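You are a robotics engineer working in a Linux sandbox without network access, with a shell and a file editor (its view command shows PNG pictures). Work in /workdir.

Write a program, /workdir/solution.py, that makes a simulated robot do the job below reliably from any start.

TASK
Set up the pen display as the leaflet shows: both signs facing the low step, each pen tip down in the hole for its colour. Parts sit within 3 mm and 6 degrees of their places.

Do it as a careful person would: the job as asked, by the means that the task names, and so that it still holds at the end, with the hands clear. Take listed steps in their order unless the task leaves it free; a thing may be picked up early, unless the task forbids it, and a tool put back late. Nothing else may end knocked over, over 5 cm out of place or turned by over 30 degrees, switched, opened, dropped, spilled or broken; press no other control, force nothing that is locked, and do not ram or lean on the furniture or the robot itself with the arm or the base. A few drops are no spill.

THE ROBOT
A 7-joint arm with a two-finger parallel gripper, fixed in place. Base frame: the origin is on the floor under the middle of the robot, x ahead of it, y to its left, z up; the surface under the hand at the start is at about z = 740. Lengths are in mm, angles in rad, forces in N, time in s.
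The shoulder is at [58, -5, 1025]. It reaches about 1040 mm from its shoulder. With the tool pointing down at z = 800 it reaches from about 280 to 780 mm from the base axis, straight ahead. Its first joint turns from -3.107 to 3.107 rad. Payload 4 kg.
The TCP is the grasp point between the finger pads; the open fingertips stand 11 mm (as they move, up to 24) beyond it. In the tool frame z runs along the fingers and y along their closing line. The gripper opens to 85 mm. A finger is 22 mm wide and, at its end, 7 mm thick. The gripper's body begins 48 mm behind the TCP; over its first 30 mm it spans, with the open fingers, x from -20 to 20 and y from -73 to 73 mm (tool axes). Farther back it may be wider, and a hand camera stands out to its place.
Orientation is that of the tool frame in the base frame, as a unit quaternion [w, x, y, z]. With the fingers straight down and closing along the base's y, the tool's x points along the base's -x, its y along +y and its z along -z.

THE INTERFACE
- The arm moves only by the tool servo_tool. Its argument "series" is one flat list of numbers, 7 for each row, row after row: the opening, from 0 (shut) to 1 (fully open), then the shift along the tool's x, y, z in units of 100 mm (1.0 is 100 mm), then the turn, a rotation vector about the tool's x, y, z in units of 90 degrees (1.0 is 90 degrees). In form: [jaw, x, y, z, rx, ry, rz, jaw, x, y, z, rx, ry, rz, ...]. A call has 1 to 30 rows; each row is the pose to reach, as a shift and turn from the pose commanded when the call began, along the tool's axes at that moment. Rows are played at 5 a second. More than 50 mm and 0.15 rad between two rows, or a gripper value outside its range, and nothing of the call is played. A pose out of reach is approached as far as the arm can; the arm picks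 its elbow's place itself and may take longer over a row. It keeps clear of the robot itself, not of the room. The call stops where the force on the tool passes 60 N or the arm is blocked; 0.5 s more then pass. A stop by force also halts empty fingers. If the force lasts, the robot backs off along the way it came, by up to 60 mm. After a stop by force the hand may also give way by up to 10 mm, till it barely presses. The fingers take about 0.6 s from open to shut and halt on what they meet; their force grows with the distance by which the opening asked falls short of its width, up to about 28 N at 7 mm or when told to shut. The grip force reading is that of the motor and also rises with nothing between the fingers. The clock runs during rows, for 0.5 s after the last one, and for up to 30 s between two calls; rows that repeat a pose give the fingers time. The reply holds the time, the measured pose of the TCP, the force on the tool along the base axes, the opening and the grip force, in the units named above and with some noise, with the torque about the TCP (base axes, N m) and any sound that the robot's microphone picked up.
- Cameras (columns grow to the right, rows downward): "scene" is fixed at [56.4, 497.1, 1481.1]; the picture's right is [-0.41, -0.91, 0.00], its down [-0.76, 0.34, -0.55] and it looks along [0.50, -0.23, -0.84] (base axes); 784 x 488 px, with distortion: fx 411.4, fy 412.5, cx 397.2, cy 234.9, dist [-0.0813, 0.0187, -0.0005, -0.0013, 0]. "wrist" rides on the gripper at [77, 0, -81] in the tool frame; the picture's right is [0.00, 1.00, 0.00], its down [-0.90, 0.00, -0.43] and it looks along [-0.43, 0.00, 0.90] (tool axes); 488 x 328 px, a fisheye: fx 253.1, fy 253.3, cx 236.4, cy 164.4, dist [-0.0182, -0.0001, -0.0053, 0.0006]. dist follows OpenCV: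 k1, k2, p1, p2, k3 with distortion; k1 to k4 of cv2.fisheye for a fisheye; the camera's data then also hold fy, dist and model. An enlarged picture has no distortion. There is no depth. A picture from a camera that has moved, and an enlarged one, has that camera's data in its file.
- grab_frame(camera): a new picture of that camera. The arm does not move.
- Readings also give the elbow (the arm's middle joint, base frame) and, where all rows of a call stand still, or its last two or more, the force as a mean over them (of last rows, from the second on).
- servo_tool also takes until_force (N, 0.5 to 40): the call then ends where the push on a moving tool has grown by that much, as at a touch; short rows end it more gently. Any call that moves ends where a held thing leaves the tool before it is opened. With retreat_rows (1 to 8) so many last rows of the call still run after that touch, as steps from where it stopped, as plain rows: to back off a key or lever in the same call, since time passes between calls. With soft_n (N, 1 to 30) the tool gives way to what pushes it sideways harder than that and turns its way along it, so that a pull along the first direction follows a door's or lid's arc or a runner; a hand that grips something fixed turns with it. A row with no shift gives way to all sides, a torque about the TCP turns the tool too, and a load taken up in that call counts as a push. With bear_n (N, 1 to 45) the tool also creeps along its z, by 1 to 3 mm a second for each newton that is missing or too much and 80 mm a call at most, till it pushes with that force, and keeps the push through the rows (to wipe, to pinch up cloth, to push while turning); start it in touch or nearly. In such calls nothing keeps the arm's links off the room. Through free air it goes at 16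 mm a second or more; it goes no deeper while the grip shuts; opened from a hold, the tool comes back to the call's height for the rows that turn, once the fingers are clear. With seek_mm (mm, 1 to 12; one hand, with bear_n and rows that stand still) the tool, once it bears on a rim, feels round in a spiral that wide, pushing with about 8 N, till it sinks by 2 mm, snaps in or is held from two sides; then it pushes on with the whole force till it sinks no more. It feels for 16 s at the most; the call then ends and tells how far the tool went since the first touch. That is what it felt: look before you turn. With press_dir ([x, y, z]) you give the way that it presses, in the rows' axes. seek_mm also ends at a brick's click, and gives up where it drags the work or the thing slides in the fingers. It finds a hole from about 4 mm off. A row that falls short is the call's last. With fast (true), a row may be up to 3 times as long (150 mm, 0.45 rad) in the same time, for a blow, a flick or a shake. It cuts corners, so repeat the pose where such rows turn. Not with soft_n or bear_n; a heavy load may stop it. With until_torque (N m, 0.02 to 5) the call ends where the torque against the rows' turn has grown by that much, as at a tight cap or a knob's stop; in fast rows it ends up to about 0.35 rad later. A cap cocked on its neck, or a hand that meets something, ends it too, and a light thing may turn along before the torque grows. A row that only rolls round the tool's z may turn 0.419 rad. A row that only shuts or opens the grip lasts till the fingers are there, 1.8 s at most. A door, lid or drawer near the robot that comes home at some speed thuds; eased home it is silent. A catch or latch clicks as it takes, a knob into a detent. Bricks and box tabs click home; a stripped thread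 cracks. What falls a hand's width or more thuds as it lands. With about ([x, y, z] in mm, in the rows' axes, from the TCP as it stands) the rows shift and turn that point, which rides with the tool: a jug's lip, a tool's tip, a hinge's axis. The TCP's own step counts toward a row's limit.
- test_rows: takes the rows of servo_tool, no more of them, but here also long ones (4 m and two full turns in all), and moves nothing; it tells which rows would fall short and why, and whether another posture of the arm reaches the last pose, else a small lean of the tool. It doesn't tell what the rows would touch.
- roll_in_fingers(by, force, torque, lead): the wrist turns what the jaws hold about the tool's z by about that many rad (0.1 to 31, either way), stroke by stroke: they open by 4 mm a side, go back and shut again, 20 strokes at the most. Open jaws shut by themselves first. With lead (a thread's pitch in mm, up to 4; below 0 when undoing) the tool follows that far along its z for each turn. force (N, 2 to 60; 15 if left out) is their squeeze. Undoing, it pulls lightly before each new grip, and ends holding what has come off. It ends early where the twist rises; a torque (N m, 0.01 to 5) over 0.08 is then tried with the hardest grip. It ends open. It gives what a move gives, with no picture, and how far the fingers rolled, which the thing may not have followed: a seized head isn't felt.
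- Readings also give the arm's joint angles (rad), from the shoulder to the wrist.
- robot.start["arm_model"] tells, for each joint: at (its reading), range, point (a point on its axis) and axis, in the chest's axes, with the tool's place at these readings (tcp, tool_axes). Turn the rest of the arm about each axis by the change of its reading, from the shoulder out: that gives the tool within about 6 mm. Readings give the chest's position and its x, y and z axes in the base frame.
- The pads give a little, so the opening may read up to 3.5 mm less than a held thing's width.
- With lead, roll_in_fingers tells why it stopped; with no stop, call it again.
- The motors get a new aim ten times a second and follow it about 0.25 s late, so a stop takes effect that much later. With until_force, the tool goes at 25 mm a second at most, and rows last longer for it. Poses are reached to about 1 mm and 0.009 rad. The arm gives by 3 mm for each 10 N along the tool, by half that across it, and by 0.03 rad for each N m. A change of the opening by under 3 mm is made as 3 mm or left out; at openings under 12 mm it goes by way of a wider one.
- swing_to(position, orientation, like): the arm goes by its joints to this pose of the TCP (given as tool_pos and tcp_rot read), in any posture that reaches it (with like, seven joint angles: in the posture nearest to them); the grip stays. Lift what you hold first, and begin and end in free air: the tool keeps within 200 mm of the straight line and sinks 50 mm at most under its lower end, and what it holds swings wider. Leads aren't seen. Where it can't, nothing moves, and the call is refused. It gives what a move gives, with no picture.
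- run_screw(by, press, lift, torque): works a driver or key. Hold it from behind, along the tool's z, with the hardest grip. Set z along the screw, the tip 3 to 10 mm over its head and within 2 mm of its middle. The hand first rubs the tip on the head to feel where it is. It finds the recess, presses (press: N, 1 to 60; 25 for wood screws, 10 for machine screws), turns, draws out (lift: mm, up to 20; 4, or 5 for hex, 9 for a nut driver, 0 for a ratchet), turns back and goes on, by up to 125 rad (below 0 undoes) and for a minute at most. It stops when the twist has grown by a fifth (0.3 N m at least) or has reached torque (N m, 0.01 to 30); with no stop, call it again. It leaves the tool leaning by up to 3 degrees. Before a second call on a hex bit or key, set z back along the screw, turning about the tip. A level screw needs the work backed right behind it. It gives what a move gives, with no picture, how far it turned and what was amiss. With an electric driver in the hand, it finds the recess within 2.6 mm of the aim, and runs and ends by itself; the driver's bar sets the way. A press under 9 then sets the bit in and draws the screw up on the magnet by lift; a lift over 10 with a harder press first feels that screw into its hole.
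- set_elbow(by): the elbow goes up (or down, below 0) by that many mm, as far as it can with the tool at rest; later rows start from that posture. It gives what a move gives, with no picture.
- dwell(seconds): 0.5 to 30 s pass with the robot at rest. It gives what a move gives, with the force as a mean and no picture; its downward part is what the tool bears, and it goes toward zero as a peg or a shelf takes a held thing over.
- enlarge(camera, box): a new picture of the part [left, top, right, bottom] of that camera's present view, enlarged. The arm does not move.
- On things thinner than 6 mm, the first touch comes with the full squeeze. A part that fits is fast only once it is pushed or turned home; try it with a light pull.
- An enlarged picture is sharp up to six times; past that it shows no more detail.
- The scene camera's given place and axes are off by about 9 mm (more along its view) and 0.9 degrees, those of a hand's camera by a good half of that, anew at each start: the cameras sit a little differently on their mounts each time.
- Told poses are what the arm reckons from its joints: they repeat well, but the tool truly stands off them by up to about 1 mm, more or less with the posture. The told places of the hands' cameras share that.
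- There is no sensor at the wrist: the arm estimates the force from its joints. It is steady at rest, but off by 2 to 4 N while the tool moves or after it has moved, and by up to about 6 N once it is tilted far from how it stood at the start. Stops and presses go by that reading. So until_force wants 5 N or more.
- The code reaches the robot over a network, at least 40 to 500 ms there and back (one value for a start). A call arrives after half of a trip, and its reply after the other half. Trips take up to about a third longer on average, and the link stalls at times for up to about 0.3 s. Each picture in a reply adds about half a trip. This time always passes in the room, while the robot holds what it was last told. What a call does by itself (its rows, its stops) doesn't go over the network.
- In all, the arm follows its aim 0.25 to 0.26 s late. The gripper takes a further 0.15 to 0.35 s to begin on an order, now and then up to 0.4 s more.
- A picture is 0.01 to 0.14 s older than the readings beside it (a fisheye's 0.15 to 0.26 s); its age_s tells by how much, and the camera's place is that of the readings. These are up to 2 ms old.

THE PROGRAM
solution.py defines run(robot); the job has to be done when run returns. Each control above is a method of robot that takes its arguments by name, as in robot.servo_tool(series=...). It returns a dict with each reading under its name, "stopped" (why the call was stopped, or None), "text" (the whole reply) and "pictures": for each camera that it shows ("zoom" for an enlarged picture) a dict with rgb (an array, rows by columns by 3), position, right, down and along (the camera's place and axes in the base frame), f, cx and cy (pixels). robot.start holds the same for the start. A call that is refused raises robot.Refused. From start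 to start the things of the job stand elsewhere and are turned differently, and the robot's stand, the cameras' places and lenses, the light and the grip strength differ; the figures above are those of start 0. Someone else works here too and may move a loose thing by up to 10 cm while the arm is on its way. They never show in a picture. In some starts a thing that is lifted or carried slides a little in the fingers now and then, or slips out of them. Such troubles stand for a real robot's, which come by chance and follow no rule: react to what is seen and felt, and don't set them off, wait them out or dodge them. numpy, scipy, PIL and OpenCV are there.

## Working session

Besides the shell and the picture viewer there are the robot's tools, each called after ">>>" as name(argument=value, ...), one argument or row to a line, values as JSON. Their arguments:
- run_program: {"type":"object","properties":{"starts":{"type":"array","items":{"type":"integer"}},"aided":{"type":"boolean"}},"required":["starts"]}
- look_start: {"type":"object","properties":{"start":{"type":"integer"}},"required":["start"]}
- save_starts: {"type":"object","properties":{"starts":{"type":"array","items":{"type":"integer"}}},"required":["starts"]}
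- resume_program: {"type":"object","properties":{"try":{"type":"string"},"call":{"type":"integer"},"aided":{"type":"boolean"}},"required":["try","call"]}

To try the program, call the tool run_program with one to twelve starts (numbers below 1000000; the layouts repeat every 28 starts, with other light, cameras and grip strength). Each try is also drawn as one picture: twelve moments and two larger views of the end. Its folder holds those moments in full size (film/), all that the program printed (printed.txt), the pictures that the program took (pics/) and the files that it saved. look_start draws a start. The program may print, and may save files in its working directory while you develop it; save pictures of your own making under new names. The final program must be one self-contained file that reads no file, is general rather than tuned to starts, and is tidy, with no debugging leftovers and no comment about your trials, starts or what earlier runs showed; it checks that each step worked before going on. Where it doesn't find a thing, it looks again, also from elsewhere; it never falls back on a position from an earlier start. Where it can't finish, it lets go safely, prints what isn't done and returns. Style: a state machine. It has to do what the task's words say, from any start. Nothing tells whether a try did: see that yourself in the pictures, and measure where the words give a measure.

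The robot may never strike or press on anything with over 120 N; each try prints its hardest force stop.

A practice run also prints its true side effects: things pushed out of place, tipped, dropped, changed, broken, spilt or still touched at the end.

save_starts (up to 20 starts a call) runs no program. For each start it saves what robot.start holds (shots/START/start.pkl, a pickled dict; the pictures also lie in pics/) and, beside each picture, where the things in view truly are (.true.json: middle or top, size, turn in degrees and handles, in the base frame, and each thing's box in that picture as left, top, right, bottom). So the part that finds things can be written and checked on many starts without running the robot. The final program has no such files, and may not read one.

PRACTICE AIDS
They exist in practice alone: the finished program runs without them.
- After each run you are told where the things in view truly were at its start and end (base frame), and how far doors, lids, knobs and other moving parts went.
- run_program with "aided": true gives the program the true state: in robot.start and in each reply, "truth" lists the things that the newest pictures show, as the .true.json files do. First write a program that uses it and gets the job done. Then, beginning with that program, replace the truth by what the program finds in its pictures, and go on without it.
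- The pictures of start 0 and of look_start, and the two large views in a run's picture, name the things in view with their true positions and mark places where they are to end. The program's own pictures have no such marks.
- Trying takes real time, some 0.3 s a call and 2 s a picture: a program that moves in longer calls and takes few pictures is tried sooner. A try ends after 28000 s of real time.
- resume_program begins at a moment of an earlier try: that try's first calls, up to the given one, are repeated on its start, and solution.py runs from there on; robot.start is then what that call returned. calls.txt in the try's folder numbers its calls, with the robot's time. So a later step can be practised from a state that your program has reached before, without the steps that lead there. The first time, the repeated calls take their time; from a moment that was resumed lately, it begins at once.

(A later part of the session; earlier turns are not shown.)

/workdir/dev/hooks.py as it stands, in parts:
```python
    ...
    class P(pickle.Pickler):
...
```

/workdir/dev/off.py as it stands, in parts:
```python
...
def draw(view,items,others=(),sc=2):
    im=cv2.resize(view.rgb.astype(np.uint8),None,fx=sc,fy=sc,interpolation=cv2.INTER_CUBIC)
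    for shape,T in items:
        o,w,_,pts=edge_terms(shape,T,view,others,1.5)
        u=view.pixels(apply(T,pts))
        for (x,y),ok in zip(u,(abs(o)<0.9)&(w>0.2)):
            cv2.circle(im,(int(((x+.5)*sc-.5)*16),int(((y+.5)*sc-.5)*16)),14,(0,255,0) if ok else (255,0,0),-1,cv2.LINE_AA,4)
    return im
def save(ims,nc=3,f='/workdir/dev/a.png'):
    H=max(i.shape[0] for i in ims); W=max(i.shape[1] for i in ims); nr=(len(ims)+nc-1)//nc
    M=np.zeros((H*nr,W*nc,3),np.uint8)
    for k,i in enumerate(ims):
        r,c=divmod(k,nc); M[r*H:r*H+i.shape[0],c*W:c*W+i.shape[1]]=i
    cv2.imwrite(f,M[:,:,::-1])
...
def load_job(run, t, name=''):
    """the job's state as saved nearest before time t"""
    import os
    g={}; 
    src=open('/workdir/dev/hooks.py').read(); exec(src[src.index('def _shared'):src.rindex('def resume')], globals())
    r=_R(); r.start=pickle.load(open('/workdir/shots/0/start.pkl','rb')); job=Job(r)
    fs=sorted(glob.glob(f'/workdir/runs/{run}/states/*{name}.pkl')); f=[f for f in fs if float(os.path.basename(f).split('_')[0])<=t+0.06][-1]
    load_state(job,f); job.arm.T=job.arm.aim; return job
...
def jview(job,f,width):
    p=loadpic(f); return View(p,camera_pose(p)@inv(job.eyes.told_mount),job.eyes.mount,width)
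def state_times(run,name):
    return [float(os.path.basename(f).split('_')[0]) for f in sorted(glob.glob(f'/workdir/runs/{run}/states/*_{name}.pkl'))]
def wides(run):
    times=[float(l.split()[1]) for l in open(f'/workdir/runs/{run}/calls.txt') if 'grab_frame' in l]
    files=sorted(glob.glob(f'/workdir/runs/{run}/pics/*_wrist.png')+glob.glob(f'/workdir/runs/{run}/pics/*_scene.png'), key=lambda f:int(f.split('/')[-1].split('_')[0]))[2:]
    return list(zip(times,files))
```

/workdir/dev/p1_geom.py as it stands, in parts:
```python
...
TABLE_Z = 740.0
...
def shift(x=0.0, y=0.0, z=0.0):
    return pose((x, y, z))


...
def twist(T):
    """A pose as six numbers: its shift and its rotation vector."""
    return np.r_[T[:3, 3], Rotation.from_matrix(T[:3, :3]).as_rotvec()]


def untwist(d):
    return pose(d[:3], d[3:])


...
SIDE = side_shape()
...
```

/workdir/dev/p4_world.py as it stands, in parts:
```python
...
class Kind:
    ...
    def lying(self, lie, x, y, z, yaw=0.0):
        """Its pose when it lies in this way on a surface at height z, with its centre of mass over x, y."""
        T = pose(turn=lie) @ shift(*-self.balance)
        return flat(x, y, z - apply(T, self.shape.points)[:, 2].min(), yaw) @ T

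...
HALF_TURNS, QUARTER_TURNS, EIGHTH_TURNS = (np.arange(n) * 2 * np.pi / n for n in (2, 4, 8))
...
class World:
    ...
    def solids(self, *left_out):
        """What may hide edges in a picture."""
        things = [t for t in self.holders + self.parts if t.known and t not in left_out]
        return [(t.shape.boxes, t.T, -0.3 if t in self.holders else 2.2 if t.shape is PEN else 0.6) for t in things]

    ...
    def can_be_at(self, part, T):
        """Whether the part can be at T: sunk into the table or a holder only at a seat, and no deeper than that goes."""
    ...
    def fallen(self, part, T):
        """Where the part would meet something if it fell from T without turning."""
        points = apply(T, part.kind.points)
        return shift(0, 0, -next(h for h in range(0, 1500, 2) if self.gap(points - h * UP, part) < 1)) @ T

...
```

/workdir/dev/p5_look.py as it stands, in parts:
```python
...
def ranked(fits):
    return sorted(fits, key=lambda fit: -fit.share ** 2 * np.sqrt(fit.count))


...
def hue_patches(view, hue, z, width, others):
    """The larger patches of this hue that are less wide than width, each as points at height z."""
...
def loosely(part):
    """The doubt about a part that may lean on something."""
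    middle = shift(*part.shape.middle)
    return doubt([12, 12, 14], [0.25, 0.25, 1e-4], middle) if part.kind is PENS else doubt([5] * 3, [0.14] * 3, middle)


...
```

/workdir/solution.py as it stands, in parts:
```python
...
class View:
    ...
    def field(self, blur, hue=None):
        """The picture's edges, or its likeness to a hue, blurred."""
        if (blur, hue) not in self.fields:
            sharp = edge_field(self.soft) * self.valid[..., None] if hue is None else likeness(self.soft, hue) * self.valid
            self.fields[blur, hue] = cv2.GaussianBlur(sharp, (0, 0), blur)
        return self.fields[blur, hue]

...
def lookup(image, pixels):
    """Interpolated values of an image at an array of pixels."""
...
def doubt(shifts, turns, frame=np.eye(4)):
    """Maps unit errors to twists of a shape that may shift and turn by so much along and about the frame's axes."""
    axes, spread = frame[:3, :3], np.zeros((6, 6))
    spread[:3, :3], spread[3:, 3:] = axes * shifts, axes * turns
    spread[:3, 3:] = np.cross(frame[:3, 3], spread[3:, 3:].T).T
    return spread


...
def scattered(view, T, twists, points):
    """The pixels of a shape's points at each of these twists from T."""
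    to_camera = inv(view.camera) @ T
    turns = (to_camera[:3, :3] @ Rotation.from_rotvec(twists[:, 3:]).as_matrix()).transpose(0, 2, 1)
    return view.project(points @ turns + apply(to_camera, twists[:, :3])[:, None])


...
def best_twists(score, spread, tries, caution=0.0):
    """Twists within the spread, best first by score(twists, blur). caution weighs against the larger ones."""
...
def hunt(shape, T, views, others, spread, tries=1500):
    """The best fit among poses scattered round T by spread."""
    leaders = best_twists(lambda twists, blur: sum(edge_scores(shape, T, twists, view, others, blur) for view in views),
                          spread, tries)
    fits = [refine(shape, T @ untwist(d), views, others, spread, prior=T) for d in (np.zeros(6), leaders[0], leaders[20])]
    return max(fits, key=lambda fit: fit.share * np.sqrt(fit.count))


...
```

View /workdir/dev/a.png

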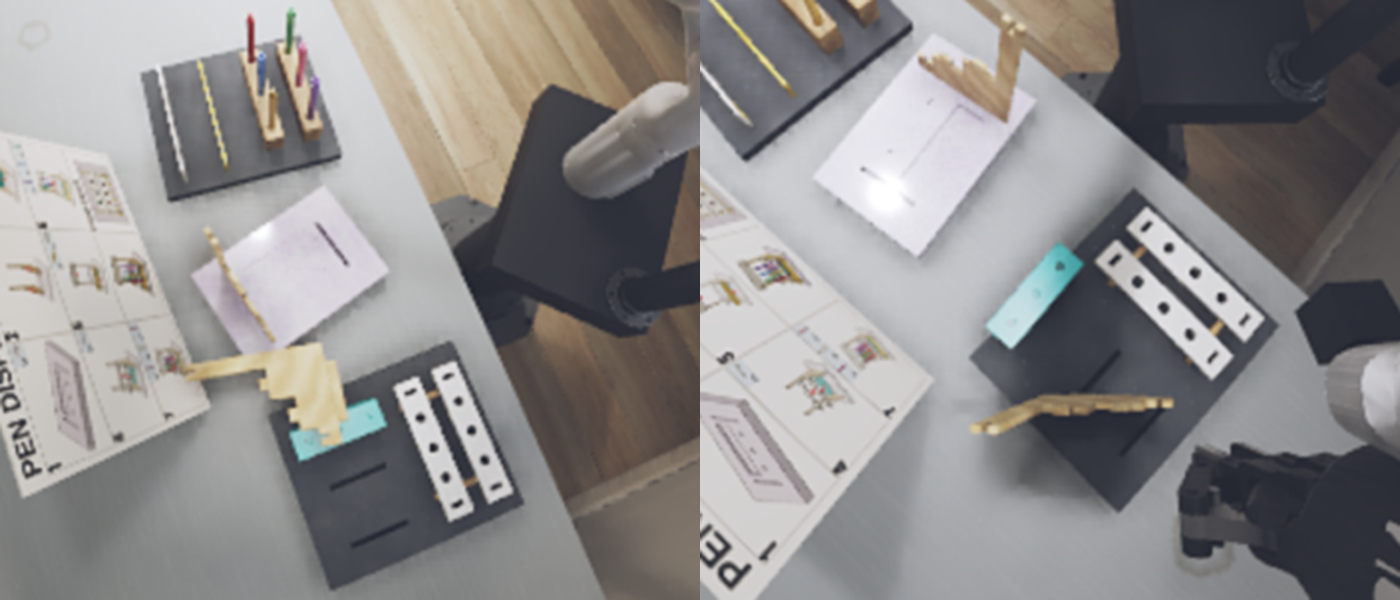

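```bash
cd /workdir/dev && cat > t2.py <<'E'
from off import *
ims=[]
for run,t in (('033_start108',364),('033_start111',403)):
    job=load_job(run,t+0.6,'search'); W=job.world; p=job.part
    fs=[f for tt,f in wides(run) if tt>t][:3]; print(fs, twist(p.last_pose))
    for f in fs:
        v=jview(job,f,16); ims.append(draw(v,[(SIDE,W.fallen(p,p.last_pose))],[],1))
save(ims,3)
E
python3 t2.py; grep -E "examine" ../runs/033_start108/log.txt | awk '$NF<8' | sort -k9 | grep -E " 0\.[789][0-9]* [0-9]+ True" | head
```

```text
['/workdir/runs/033_start108/pics/162_wrist.png', '/workdir/runs/033_start108/pics/165_wrist.png', '/workdir/runs/033_start108/pics/173_wrist.png'] [277.922 467.116 852.591   0.002   0.002  -1.382]
['/workdir/runs/033_start111/pics/202_wrist.png', '/workdir/runs/033_start111/pics/210_wrist.png', '/workdir/runs/033_start111/pics/229_wrist.png'] [240.46  568.212 851.098   0.01   -0.004  -1.568]
  examine [237.2   568.678 757.793  -0.      0.003   2.38 ] 0.84 735 True -8.8
  examine [304.112 520.748 797.442   0.656   1.642  -0.54 ] 0.85 717 True -1.3
  examine [237.198 568.675 757.792  -0.      0.003   2.38 ] 0.85 738 True -8.8
  examine [290.025 524.102 756.937   0.      0.      0.811] 0.96 480 True 0.0
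  examine [290.025 524.102 756.937   0.      0.      0.811] 0.96 480 True 0.0
  examine [304.107 520.78  797.278   0.659   1.641  -0.537] 0.84 714 True -1.5
  examine [382.405 299.184 773.013  -0.095   0.149  -2.077] 0.84 745 True -10.8
  examine [316.745 482.988 789.812  -1.857  -0.271  -1.647] 0.85 765 True -1.0
  examine [382.462 299.198 773.918  -0.095   0.15   -2.075] 0.86 772 True -9.9
  examine [316.66  482.952 789.547  -1.86   -0.274  -1.647] 0.86 780 True -1.4
```

View /workdir/dev/a.png

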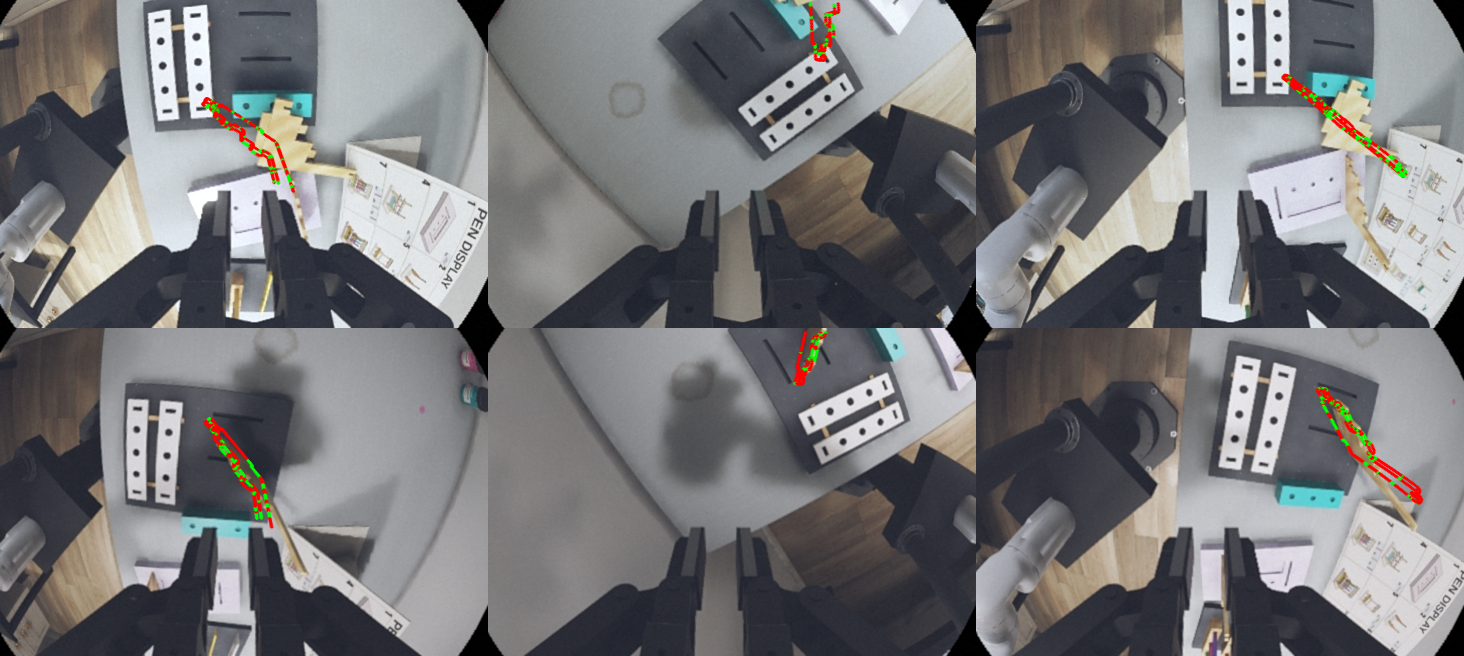

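```bash
cd /workdir/dev && cat > t3.py <<'E'
from off import *
def plate_samples(shape):
    normal = np.eye(3)[np.argmin(shape.high - shape.low)]
    out = np.cross(shape.tangents, normal)
    points = np.vstack([shape.points + k * out for k in (-5, 5)])[np.tile(np.linalg.norm(out, axis=1) > 0.5, 2)]
    points -= np.outer(points @ normal, normal)
    within = ((points[:, None] > shape.boxes[:, 0]) & (points[:, None] < shape.boxes[:, 1])).all(2).any(1)
    return points[within][::5], points[~within][::5]
def hued(part, view, others):
    kind = part.kind; inside, around = plate_samples(part.shape); poses = []
    spread = doubt([14, 14, 14], [0.45] * 3, shift(*kind.balance))
    for patch in hue_patches(view, part.hue, TABLE_Z + 35, 110, others):
        if not 330 < np.linalg.norm(patch.mean(0)[:2]) < 900: continue
        for lie in kind.lies:
            for yaw in EIGHTH_TURNS:
                T = kind.lying(lie, *patch.mean(0), yaw)
                def score(tw, blur):
                    a, b = (lookup(view.field(blur, part.hue), scattered(view, T, tw, p)).mean(1) for p in (inside, around))
                    return a - b
                d = best_twists(score, spread, 1500)[:1]
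                poses.append((score(d, 1.4)[0], T @ untwist(d[0])))
    return sorted(poses, key=lambda p: -p[0])
ims=[]
for run,t in (('033_start108',364),('033_start111',403),('033_start108',162),('033_start110',156),('033_start112',170)):
    ts=[x for x in state_times(run,'search') if x>100]; t=min(ts,key=lambda x:abs(x-t))
    job=load_job(run,t+0.01,'search'); W=job.world; p=job.part
    fs=[f for tt,f in wides(run) if tt>t][:1]
    for f in fs:
        v=jview(job,f,16); o=W.solids(p); t0=time.time(); P=hued(p,v,o); t1=time.time()
        fits=ranked(hunt(p.shape,T,[v],o,loosely(p),1500) for s,T in P[:6])
        print(run,t,p.name,'%.1f %.1f'%(t1-t0,time.time()-t1),np.round([s for s,_ in P[:6]],2))
        for g in fits[:3]: print('   ',twist(g.T),round(g.share,2),g.count,W.can_be_at(p,g.T))
        ims.append(draw(v,[(p.shape,fits[0].T)],o,1))
save(ims,3)
E
python3 t3.py
```

```text
033_start108 364.1 right side 5.7 2.4 [0.24 0.22 0.21 0.18 0.18 0.17]
    [316.038 483.853 792.031  -1.85   -0.274  -1.648] 0.79 383 True
    [316.476 483.705 790.755  -1.849  -0.276  -1.651] 0.79 382 True
    [316.022 483.926 792.12   -1.844  -0.268  -1.647] 0.78 382 True
033_start111 402.9 right side 4.8 3.1 [0.2  0.19 0.18 0.18 0.17 0.17]
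    [392.72  550.471 675.894   0.674  -0.926  -2.285] 0.79 288 False
    [312.459 507.602 811.058   0.318   1.965  -0.102] 0.68 196 False
    [385.343 488.211 769.108  -0.133  -0.852  -0.231] 0.46 201 True
033_start108 164.6 left side 3.4 1.9 [0.2  0.19 0.19 0.18 0.15 0.14]
    [304.587 524.226 787.998   0.972   2.114  -0.159] 0.55 157 False
    [300.014 511.635 827.53    0.802   2.574   0.048] 0.51 65 False
    [395.98  471.139 720.25    0.001  -0.429  -0.293] 0.39 96 False
033_start110 155.3 left side 4.7 1.8 [0.24 0.22 0.19 0.19 0.19 0.18]
    [299.872 370.035 773.477   1.022   1.205  -1.071] 0.76 193 True
    [298.863 375.042 785.797   0.701   1.165  -1.523] 0.62 192 True
    [307.476 370.497 773.978   0.813  -1.342   2.337] 0.56 170 False
033_start112 165.1 left side 4.5 1.8 [0.32 0.22 0.19 0.18 0.17 0.16]
    [437.05  287.609 794.929   1.985   0.622  -1.589] 0.8 353 True
    [437.494 287.267 806.76    1.831   0.78   -1.948] 0.63 307 True
    [427.453 210.091 797.316  -0.868  -1.748  -0.49 ] 0.46 148 False
```

View /workdir/dev/a.png

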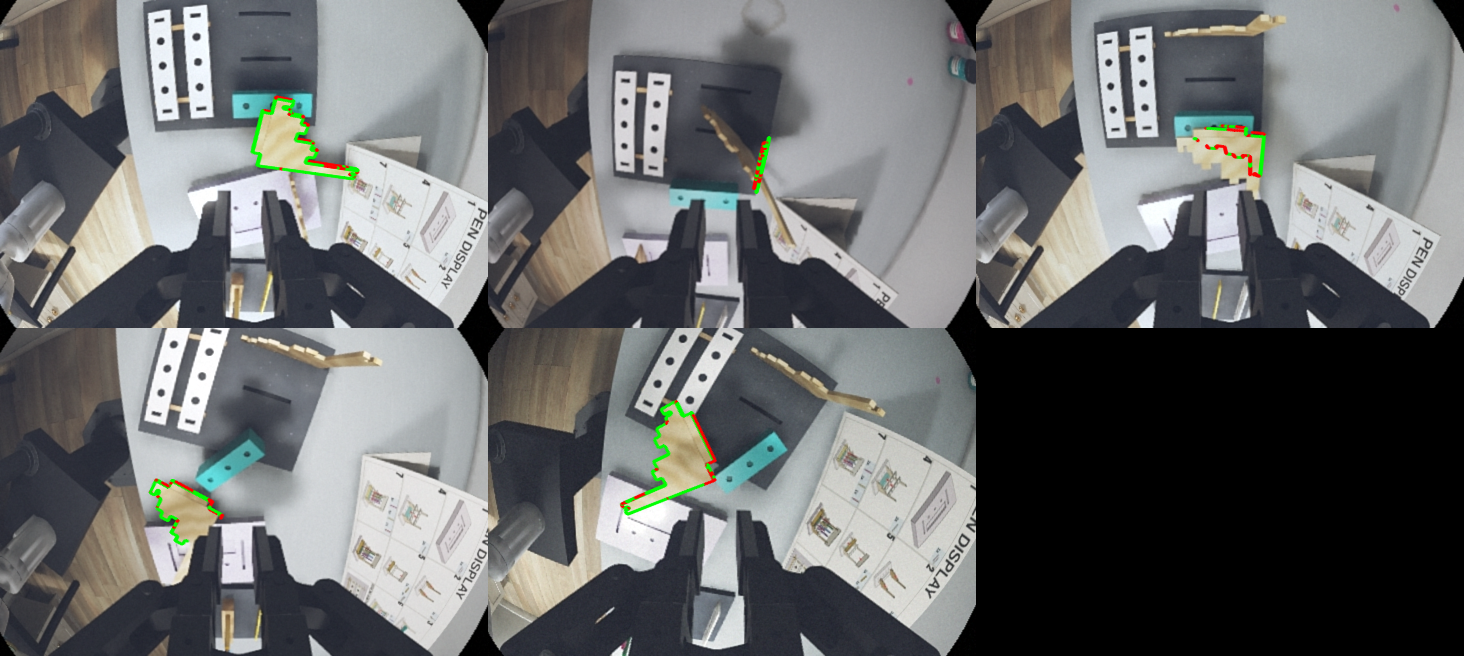

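```bash
cd /workdir/dev && ls && wc -l p*.py hooks.py && cp -r /workdir/dev /workdir/dev_bak7 2>/dev/null; cat mk.sh; cat p1_geom.py
```

```text
a.png
b.png
c.png
cat.py
dbg.py
downs.py
ed.py
faults.txt
held_data.py
hooks.py
lay.py
lg.sh
lib0.py
m0.png
m12.png
m18.png
m24.png
m6.png
mk.sh
mode.txt
mont.py
off.py
p1_geom.py
p2_vision.py
p3_arm.py
p4_world.py
p5_look.py
p6_move.py
p7_job.py
pen_test.py
plan_test.py
rec_test.py
rect.py
sheet.py
summ.py
t.py
t1.py
t2.py
t2b.py
t3.py
x_run.py
   233 p1_geom.py
   258 p2_vision.py
   216 p3_arm.py
   315 p4_world.py
   186 p5_look.py
   183 p6_move.py
   542 p7_job.py
    34 pen_test.py
    29 plan_test.py
    91 hooks.py
  2087 total
#!/bin/bash
# mk.sh        -> development build (with log lines);  mk.sh final -> clean build
cd /workdir/dev
if [ "$1" = final ]; then cat p[0-9]_*.py | grep -v '#dbg' > ../solution.py
else cat p[0-9]_*.py dbg.py $1 > ../solution.py; fi
python3 -m py_compile ../solution.py
"""Assembles the pen display: sides, riser, rails, signs and pens, in the leaflet's order.

Every part is found by fitting its edge model to pictures of the hand camera.
Lengths are in mm, angles in rad, poses are 4 x 4 matrices in the robot's base frame.
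"""
from functools import lru_cache

import cv2
import numpy as np
from scipy.optimize import linear_sum_assignment
from scipy.spatial.transform import Rotation

TABLE_Z = 740.0
UP = np.array([0.0, 0.0, 1.0])


# ---------------------------------------------------------------- poses

def pose(p=(0, 0, 0), turn=(0, 0, 0)):
    T = np.eye(4)
    T[:3, :3] = Rotation.from_rotvec(np.asarray(turn, float)).as_matrix()
    T[:3, 3] = p
    return T


def shift(x=0.0, y=0.0, z=0.0):
    return pose((x, y, z))


def flat(x, y, z, yaw):
    return pose((x, y, z), (0, 0, yaw))


def inv(T):
    out = np.eye(4)
    out[:3, :3] = T[:3, :3].T
    out[:3, 3] = -T[:3, :3].T @ T[:3, 3]
    return out


def apply(T, points):
    return np.asarray(points, float) @ T[:3, :3].T + T[:3, 3]


def twist(T):
    """A pose as six numbers: its shift and its rotation vector."""
    return np.r_[T[:3, 3], Rotation.from_matrix(T[:3, :3]).as_rotvec()]


def untwist(d):
    return pose(d[:3], d[3:])


def turn_about(point, turn):
    return shift(*point) @ pose(turn=turn) @ shift(*-np.asarray(point, float))


def yaw_of(T):
    return np.arctan2(T[1, 0], T[0, 0])


def wrap(angle):
    return (angle + np.pi) % (2 * np.pi) - np.pi


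def angle_of(cosine):
    return np.arccos(min(max(cosine, -1.0), 1.0))


def unit(v):
    return v / (np.linalg.norm(v, axis=-1, keepdims=True) + 1e-12)


def main_direction(points):
    """The heading along which the points spread most, seen from above."""
    along = np.linalg.svd(points[:, :2] - points[:, :2].mean(0), full_matrices=False)[2][0]
    return np.arctan2(along[1], along[0])


def apart(A, B):
    """The distance and the angle between two poses."""
    d = twist(inv(A) @ B)
    return np.linalg.norm(d[:3]), np.linalg.norm(d[3:])


def hand_down(p, yaw, lean=0.0):
    """Fingers down at p with the camera's side toward yaw; lean tips the wrist toward the camera's side."""
    return flat(*p, yaw) @ pose(turn=(0, lean, 0)) @ pose(turn=(np.pi, 0, 0))


# ---------------------------------------------------------------- shapes

class Shape:
    """Edges to look for and boxes that hide what is behind them."""

    def __init__(self, edges, boxes, spacing=2.5):
        self.boxes = np.array(boxes, float).reshape(-1, 2, 3)
        self.low, self.high = self.boxes[:, 0].min(0), self.boxes[:, 1].max(0)
        self.middle = (self.low + self.high) / 2
        self.edges, points, tangents = edges, [], []
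        for a, b in np.array(edges, float):
            length = np.linalg.norm(b - a)
            n = max(3 if length > 3.5 else 1, int(length / spacing))
            along = 0.5 + (np.arange(n) - (n - 1) / 2) / n * max(0.6, 1 - 2 / length)
            points.append(a + along[:, None] * (b - a))
            tangents.append(np.tile((b - a) / length, (n, 1)))
        self.points, self.tangents = np.vstack(points), np.vstack(tangents)
        self.corners = np.array([[b[i, 0], b[j, 1], b[k, 2]] for b in self.boxes
                                 for i in (0, 1) for j in (0, 1) for k in (0, 1)])


def ray_hits(eye, points, boxes, margin):
    """Which rays from eye to the points pass through one of the boxes, grown by margin."""
    rays = points - eye
    rays = np.where(np.abs(rays) < 1e-9, 1e-9, rays)[:, None]
    a, b = (boxes[:, 0] - margin - eye) / rays, (boxes[:, 1] + margin - eye) / rays
    enter, leave = np.minimum(a, b).max(2), np.maximum(a, b).min(2)
    return ((enter < leave) & (enter < 1) & (leave > 0)).any(1)


def loop(points):
    return list(zip(points, points[1:] + points[:1]))


def rectangle(x, y, z, dx, dy):
    return loop([(x + i * dx / 2, y + j * dy / 2, z) for i, j in ((-1, -1), (1, -1), (1, 1), (-1, 1))])


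def circle(x, y, z, diameter):
    """Short tangents all round a circle."""
    r, edges = diameter / 2, []
    for a in np.arange(16) * np.pi / 8:
        c, s = np.cos(a), np.sin(a)
        edges.append(((x + r * c + s, y + r * s - c, z), (x + r * c - s, y + r * s + c, z)))
    return edges


def block(dx, dy, z0, z1, x=0.0, y=0.0):
    return [(x - dx / 2, y - dy / 2, z0), (x + dx / 2, y + dy / 2, z1)]


def block_edges(dx, dy, z0, z1, x=0.0, y=0.0):
    top, bottom = rectangle(x, y, z1, dx, dy), rectangle(x, y, z0, dx, dy)
    return top + bottom + [(a[0], b[0]) for a, b in zip(top, bottom)]


def plate_edges(profile, place, thickness):
    """Edges of a plate cut to a profile; place(u, v, w) gives the point at depth w."""
    faces = [[place(u, v, w) for u, v in profile] for w in (-thickness / 2, thickness / 2)]
    return loop(faces[0]) + loop(faces[1]) + list(zip(*faces))


def side_shape():
    profile = [(-40, -14), (40, -14), (40, 0), (68, 0), (68, 190), (61.4, 190), (59.4, 188), (59.4, 178),
               (54.6, 178), (54.6, 188), (52.6, 190), (46, 190), (46, 80), (32, 80), (32, 92), (16, 92), (16, 80),
               (2, 80), (2, 48), (-14, 48), (-14, 60), (-30, 60), (-30, 48), (-43, 48), (-43, 26), (-49.6, 26),
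               (-51.6, 24), (-51.6, 14), (-56.4, 14), (-56.4, 24), (-58.4, 26), (-66, 26), (-66, 0), (-40, 0)]
    spans = [(-40, 40, -14, 1), (-66, 68, 0, 14), (-66, -56.4, 0, 25), (-51.6, 68, 0, 25), (-43, 68, 0, 48),
             (-30, -14, 0, 60), (2, 68, 0, 80), (16, 32, 0, 92), (46, 68, 0, 178), (46, 54.6, 0, 189),
             (59.4, 68, 0, 189)]
    return Shape(plate_edges(profile, lambda u, v, w: (w, u, v), 6),
                 [[(-3, a, z0), (3, b, z1)] for a, b, z0, z1 in spans])


def sign_shape(height, notch):
    half = [(69.6, 0), (71.4, 1.8), (71.4, notch), (78.6, notch), (78.6, 1.8), (80.4, 0), (95, 0),
            (95, height - 4), (91, height)]
    profile = half + [(-u, v) for u, v in half[::-1]]
    return Shape(plate_edges(profile, lambda u, v, w: (u, w, v), 4),
                 [block(190, 4, notch, height - 4), block(182, 4, notch, height), block(142.8, 4, 0, height),
                  block(16.4, 4, 0, height - 4, x=86.8), block(16.4, 4, 0, height - 4, x=-86.8)])


def board(*fittings):
    blocks = [(230, 280, -18, 0), *fittings]
    return Shape([edge for sizes in blocks for edge in block_edges(*sizes)], [block(*sizes) for sizes in blocks], spacing=4)


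def joined(pieces):
    """One shape made of several, each given with its shift. Pens only hide things in it."""
    edges = [(np.add(a, at), np.add(b, at)) for shape, at in pieces if shape is not PEN for a, b in shape.edges]
    return Shape(edges, np.vstack([shape.boxes + at for shape, at in pieces]), spacing=4)


def holes(y, z, diameter):
    return [edge for x in (-40, 0, 40) for edge in circle(x, y, z, diameter)]


BASE = Shape(rectangle(0, 0, 0, 240, 160) + rectangle(-75, 0, 0, 6.5, 80.6) + rectangle(75, 0, 0, 6.5, 80.6)
             + rectangle(0, 24, 0, 120.8, 36.8) + holes(-22, 0, 10), [block(240, 160, -24, 0)])
SIDE = side_shape()
SIDE_STEPS = Shape([(a, b) for a, b in SIDE.edges if a[0] != b[0]], SIDE.boxes, spacing=1.2)
RISER = Shape(block_edges(120, 36, 0, 38) + holes(0, 38, 10), [block(120, 36, 0, 38)])
RAIL = Shape(block_edges(180, 36, 0, 8) + holes(0, 8, 13.5) + rectangle(-75, 0, 8, 7, 17) + rectangle(75, 0, 8, 7, 17),
             [block(180, 36, 0, 8)])
HEADER = sign_shape(50, 12)
PRICE = sign_shape(32, 10)
PEN = Shape(block_edges(11, 11, 0, 145), [block(7.7, 7.7, 14, 136), block(1, 1, 0, 145)])
PEN_COLOURED = (20, 134, 137, 137.1, 145), (5.5, 5.5, 4, 2.8, 2.5)
BOARD = board()
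PARTS_BOARD = board((7, 100, 0, 8, -61, -80), (7, 100, 0, 8, 61, -80))
PEN_BOARD = board((160, 28, 0, 40, 0, -100), (160, 28, 0, 40, 0, -40))


def finger_reach(width):
    """How far the fingertips stand beyond the TCP."""
    return 24.5 - 13 * (width / 85) ** 2


def hand_boxes(width):
    """Boxes round the hand in the tool frame, at this opening."""
    w, tip = width / 2, finger_reach(width)
    fingers = [(11, w, w + 9, tip - 8, tip), (11, w, w + 14, tip - 38, tip - 8),
               (19, max(w - 8, 1), min(w + 30, 73), tip - 55, tip - 38), (19, 1, min(w + 46, 73), -48, tip - 55)]
    boxes = [[(-x, min(s * a, s * b), z0), (x, max(s * a, s * b), z1)] for x, a, b, z0, z1 in fingers for s in (-1, 1)]
    links = [block(42, 2 * min(w + 53, 73), -58, -46), block(42, 2 * min(w + 62, 73), -85, -58)]
    return np.array(boxes + links + [block(76, 76, -300, -85), block(20, 36, -128, -85, x=-48)], float)


@lru_cache(maxsize=None)
def hand_points(width):
    """Points all over the hand and its cameras, in the tool frame."""
    cameras = [block(62, 30, -125, -80, x=69), block(34, 92, -175, -140, x=55)]
    return np.vstack([box_points(box) for box in list(hand_boxes(width)) + cameras])


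def box_points(box, spacing=7.0):
    """Points on the faces of a box."""
    low, high = np.asarray(box, float)
    ticks = [np.linspace(a, b, 2 + int((b - a) / spacing)) for a, b in zip(low, high)]
    points = np.stack(np.meshgrid(*ticks), -1).reshape(-1, 3)
    return points[((points == low) | (points == high)).any(1)]
```

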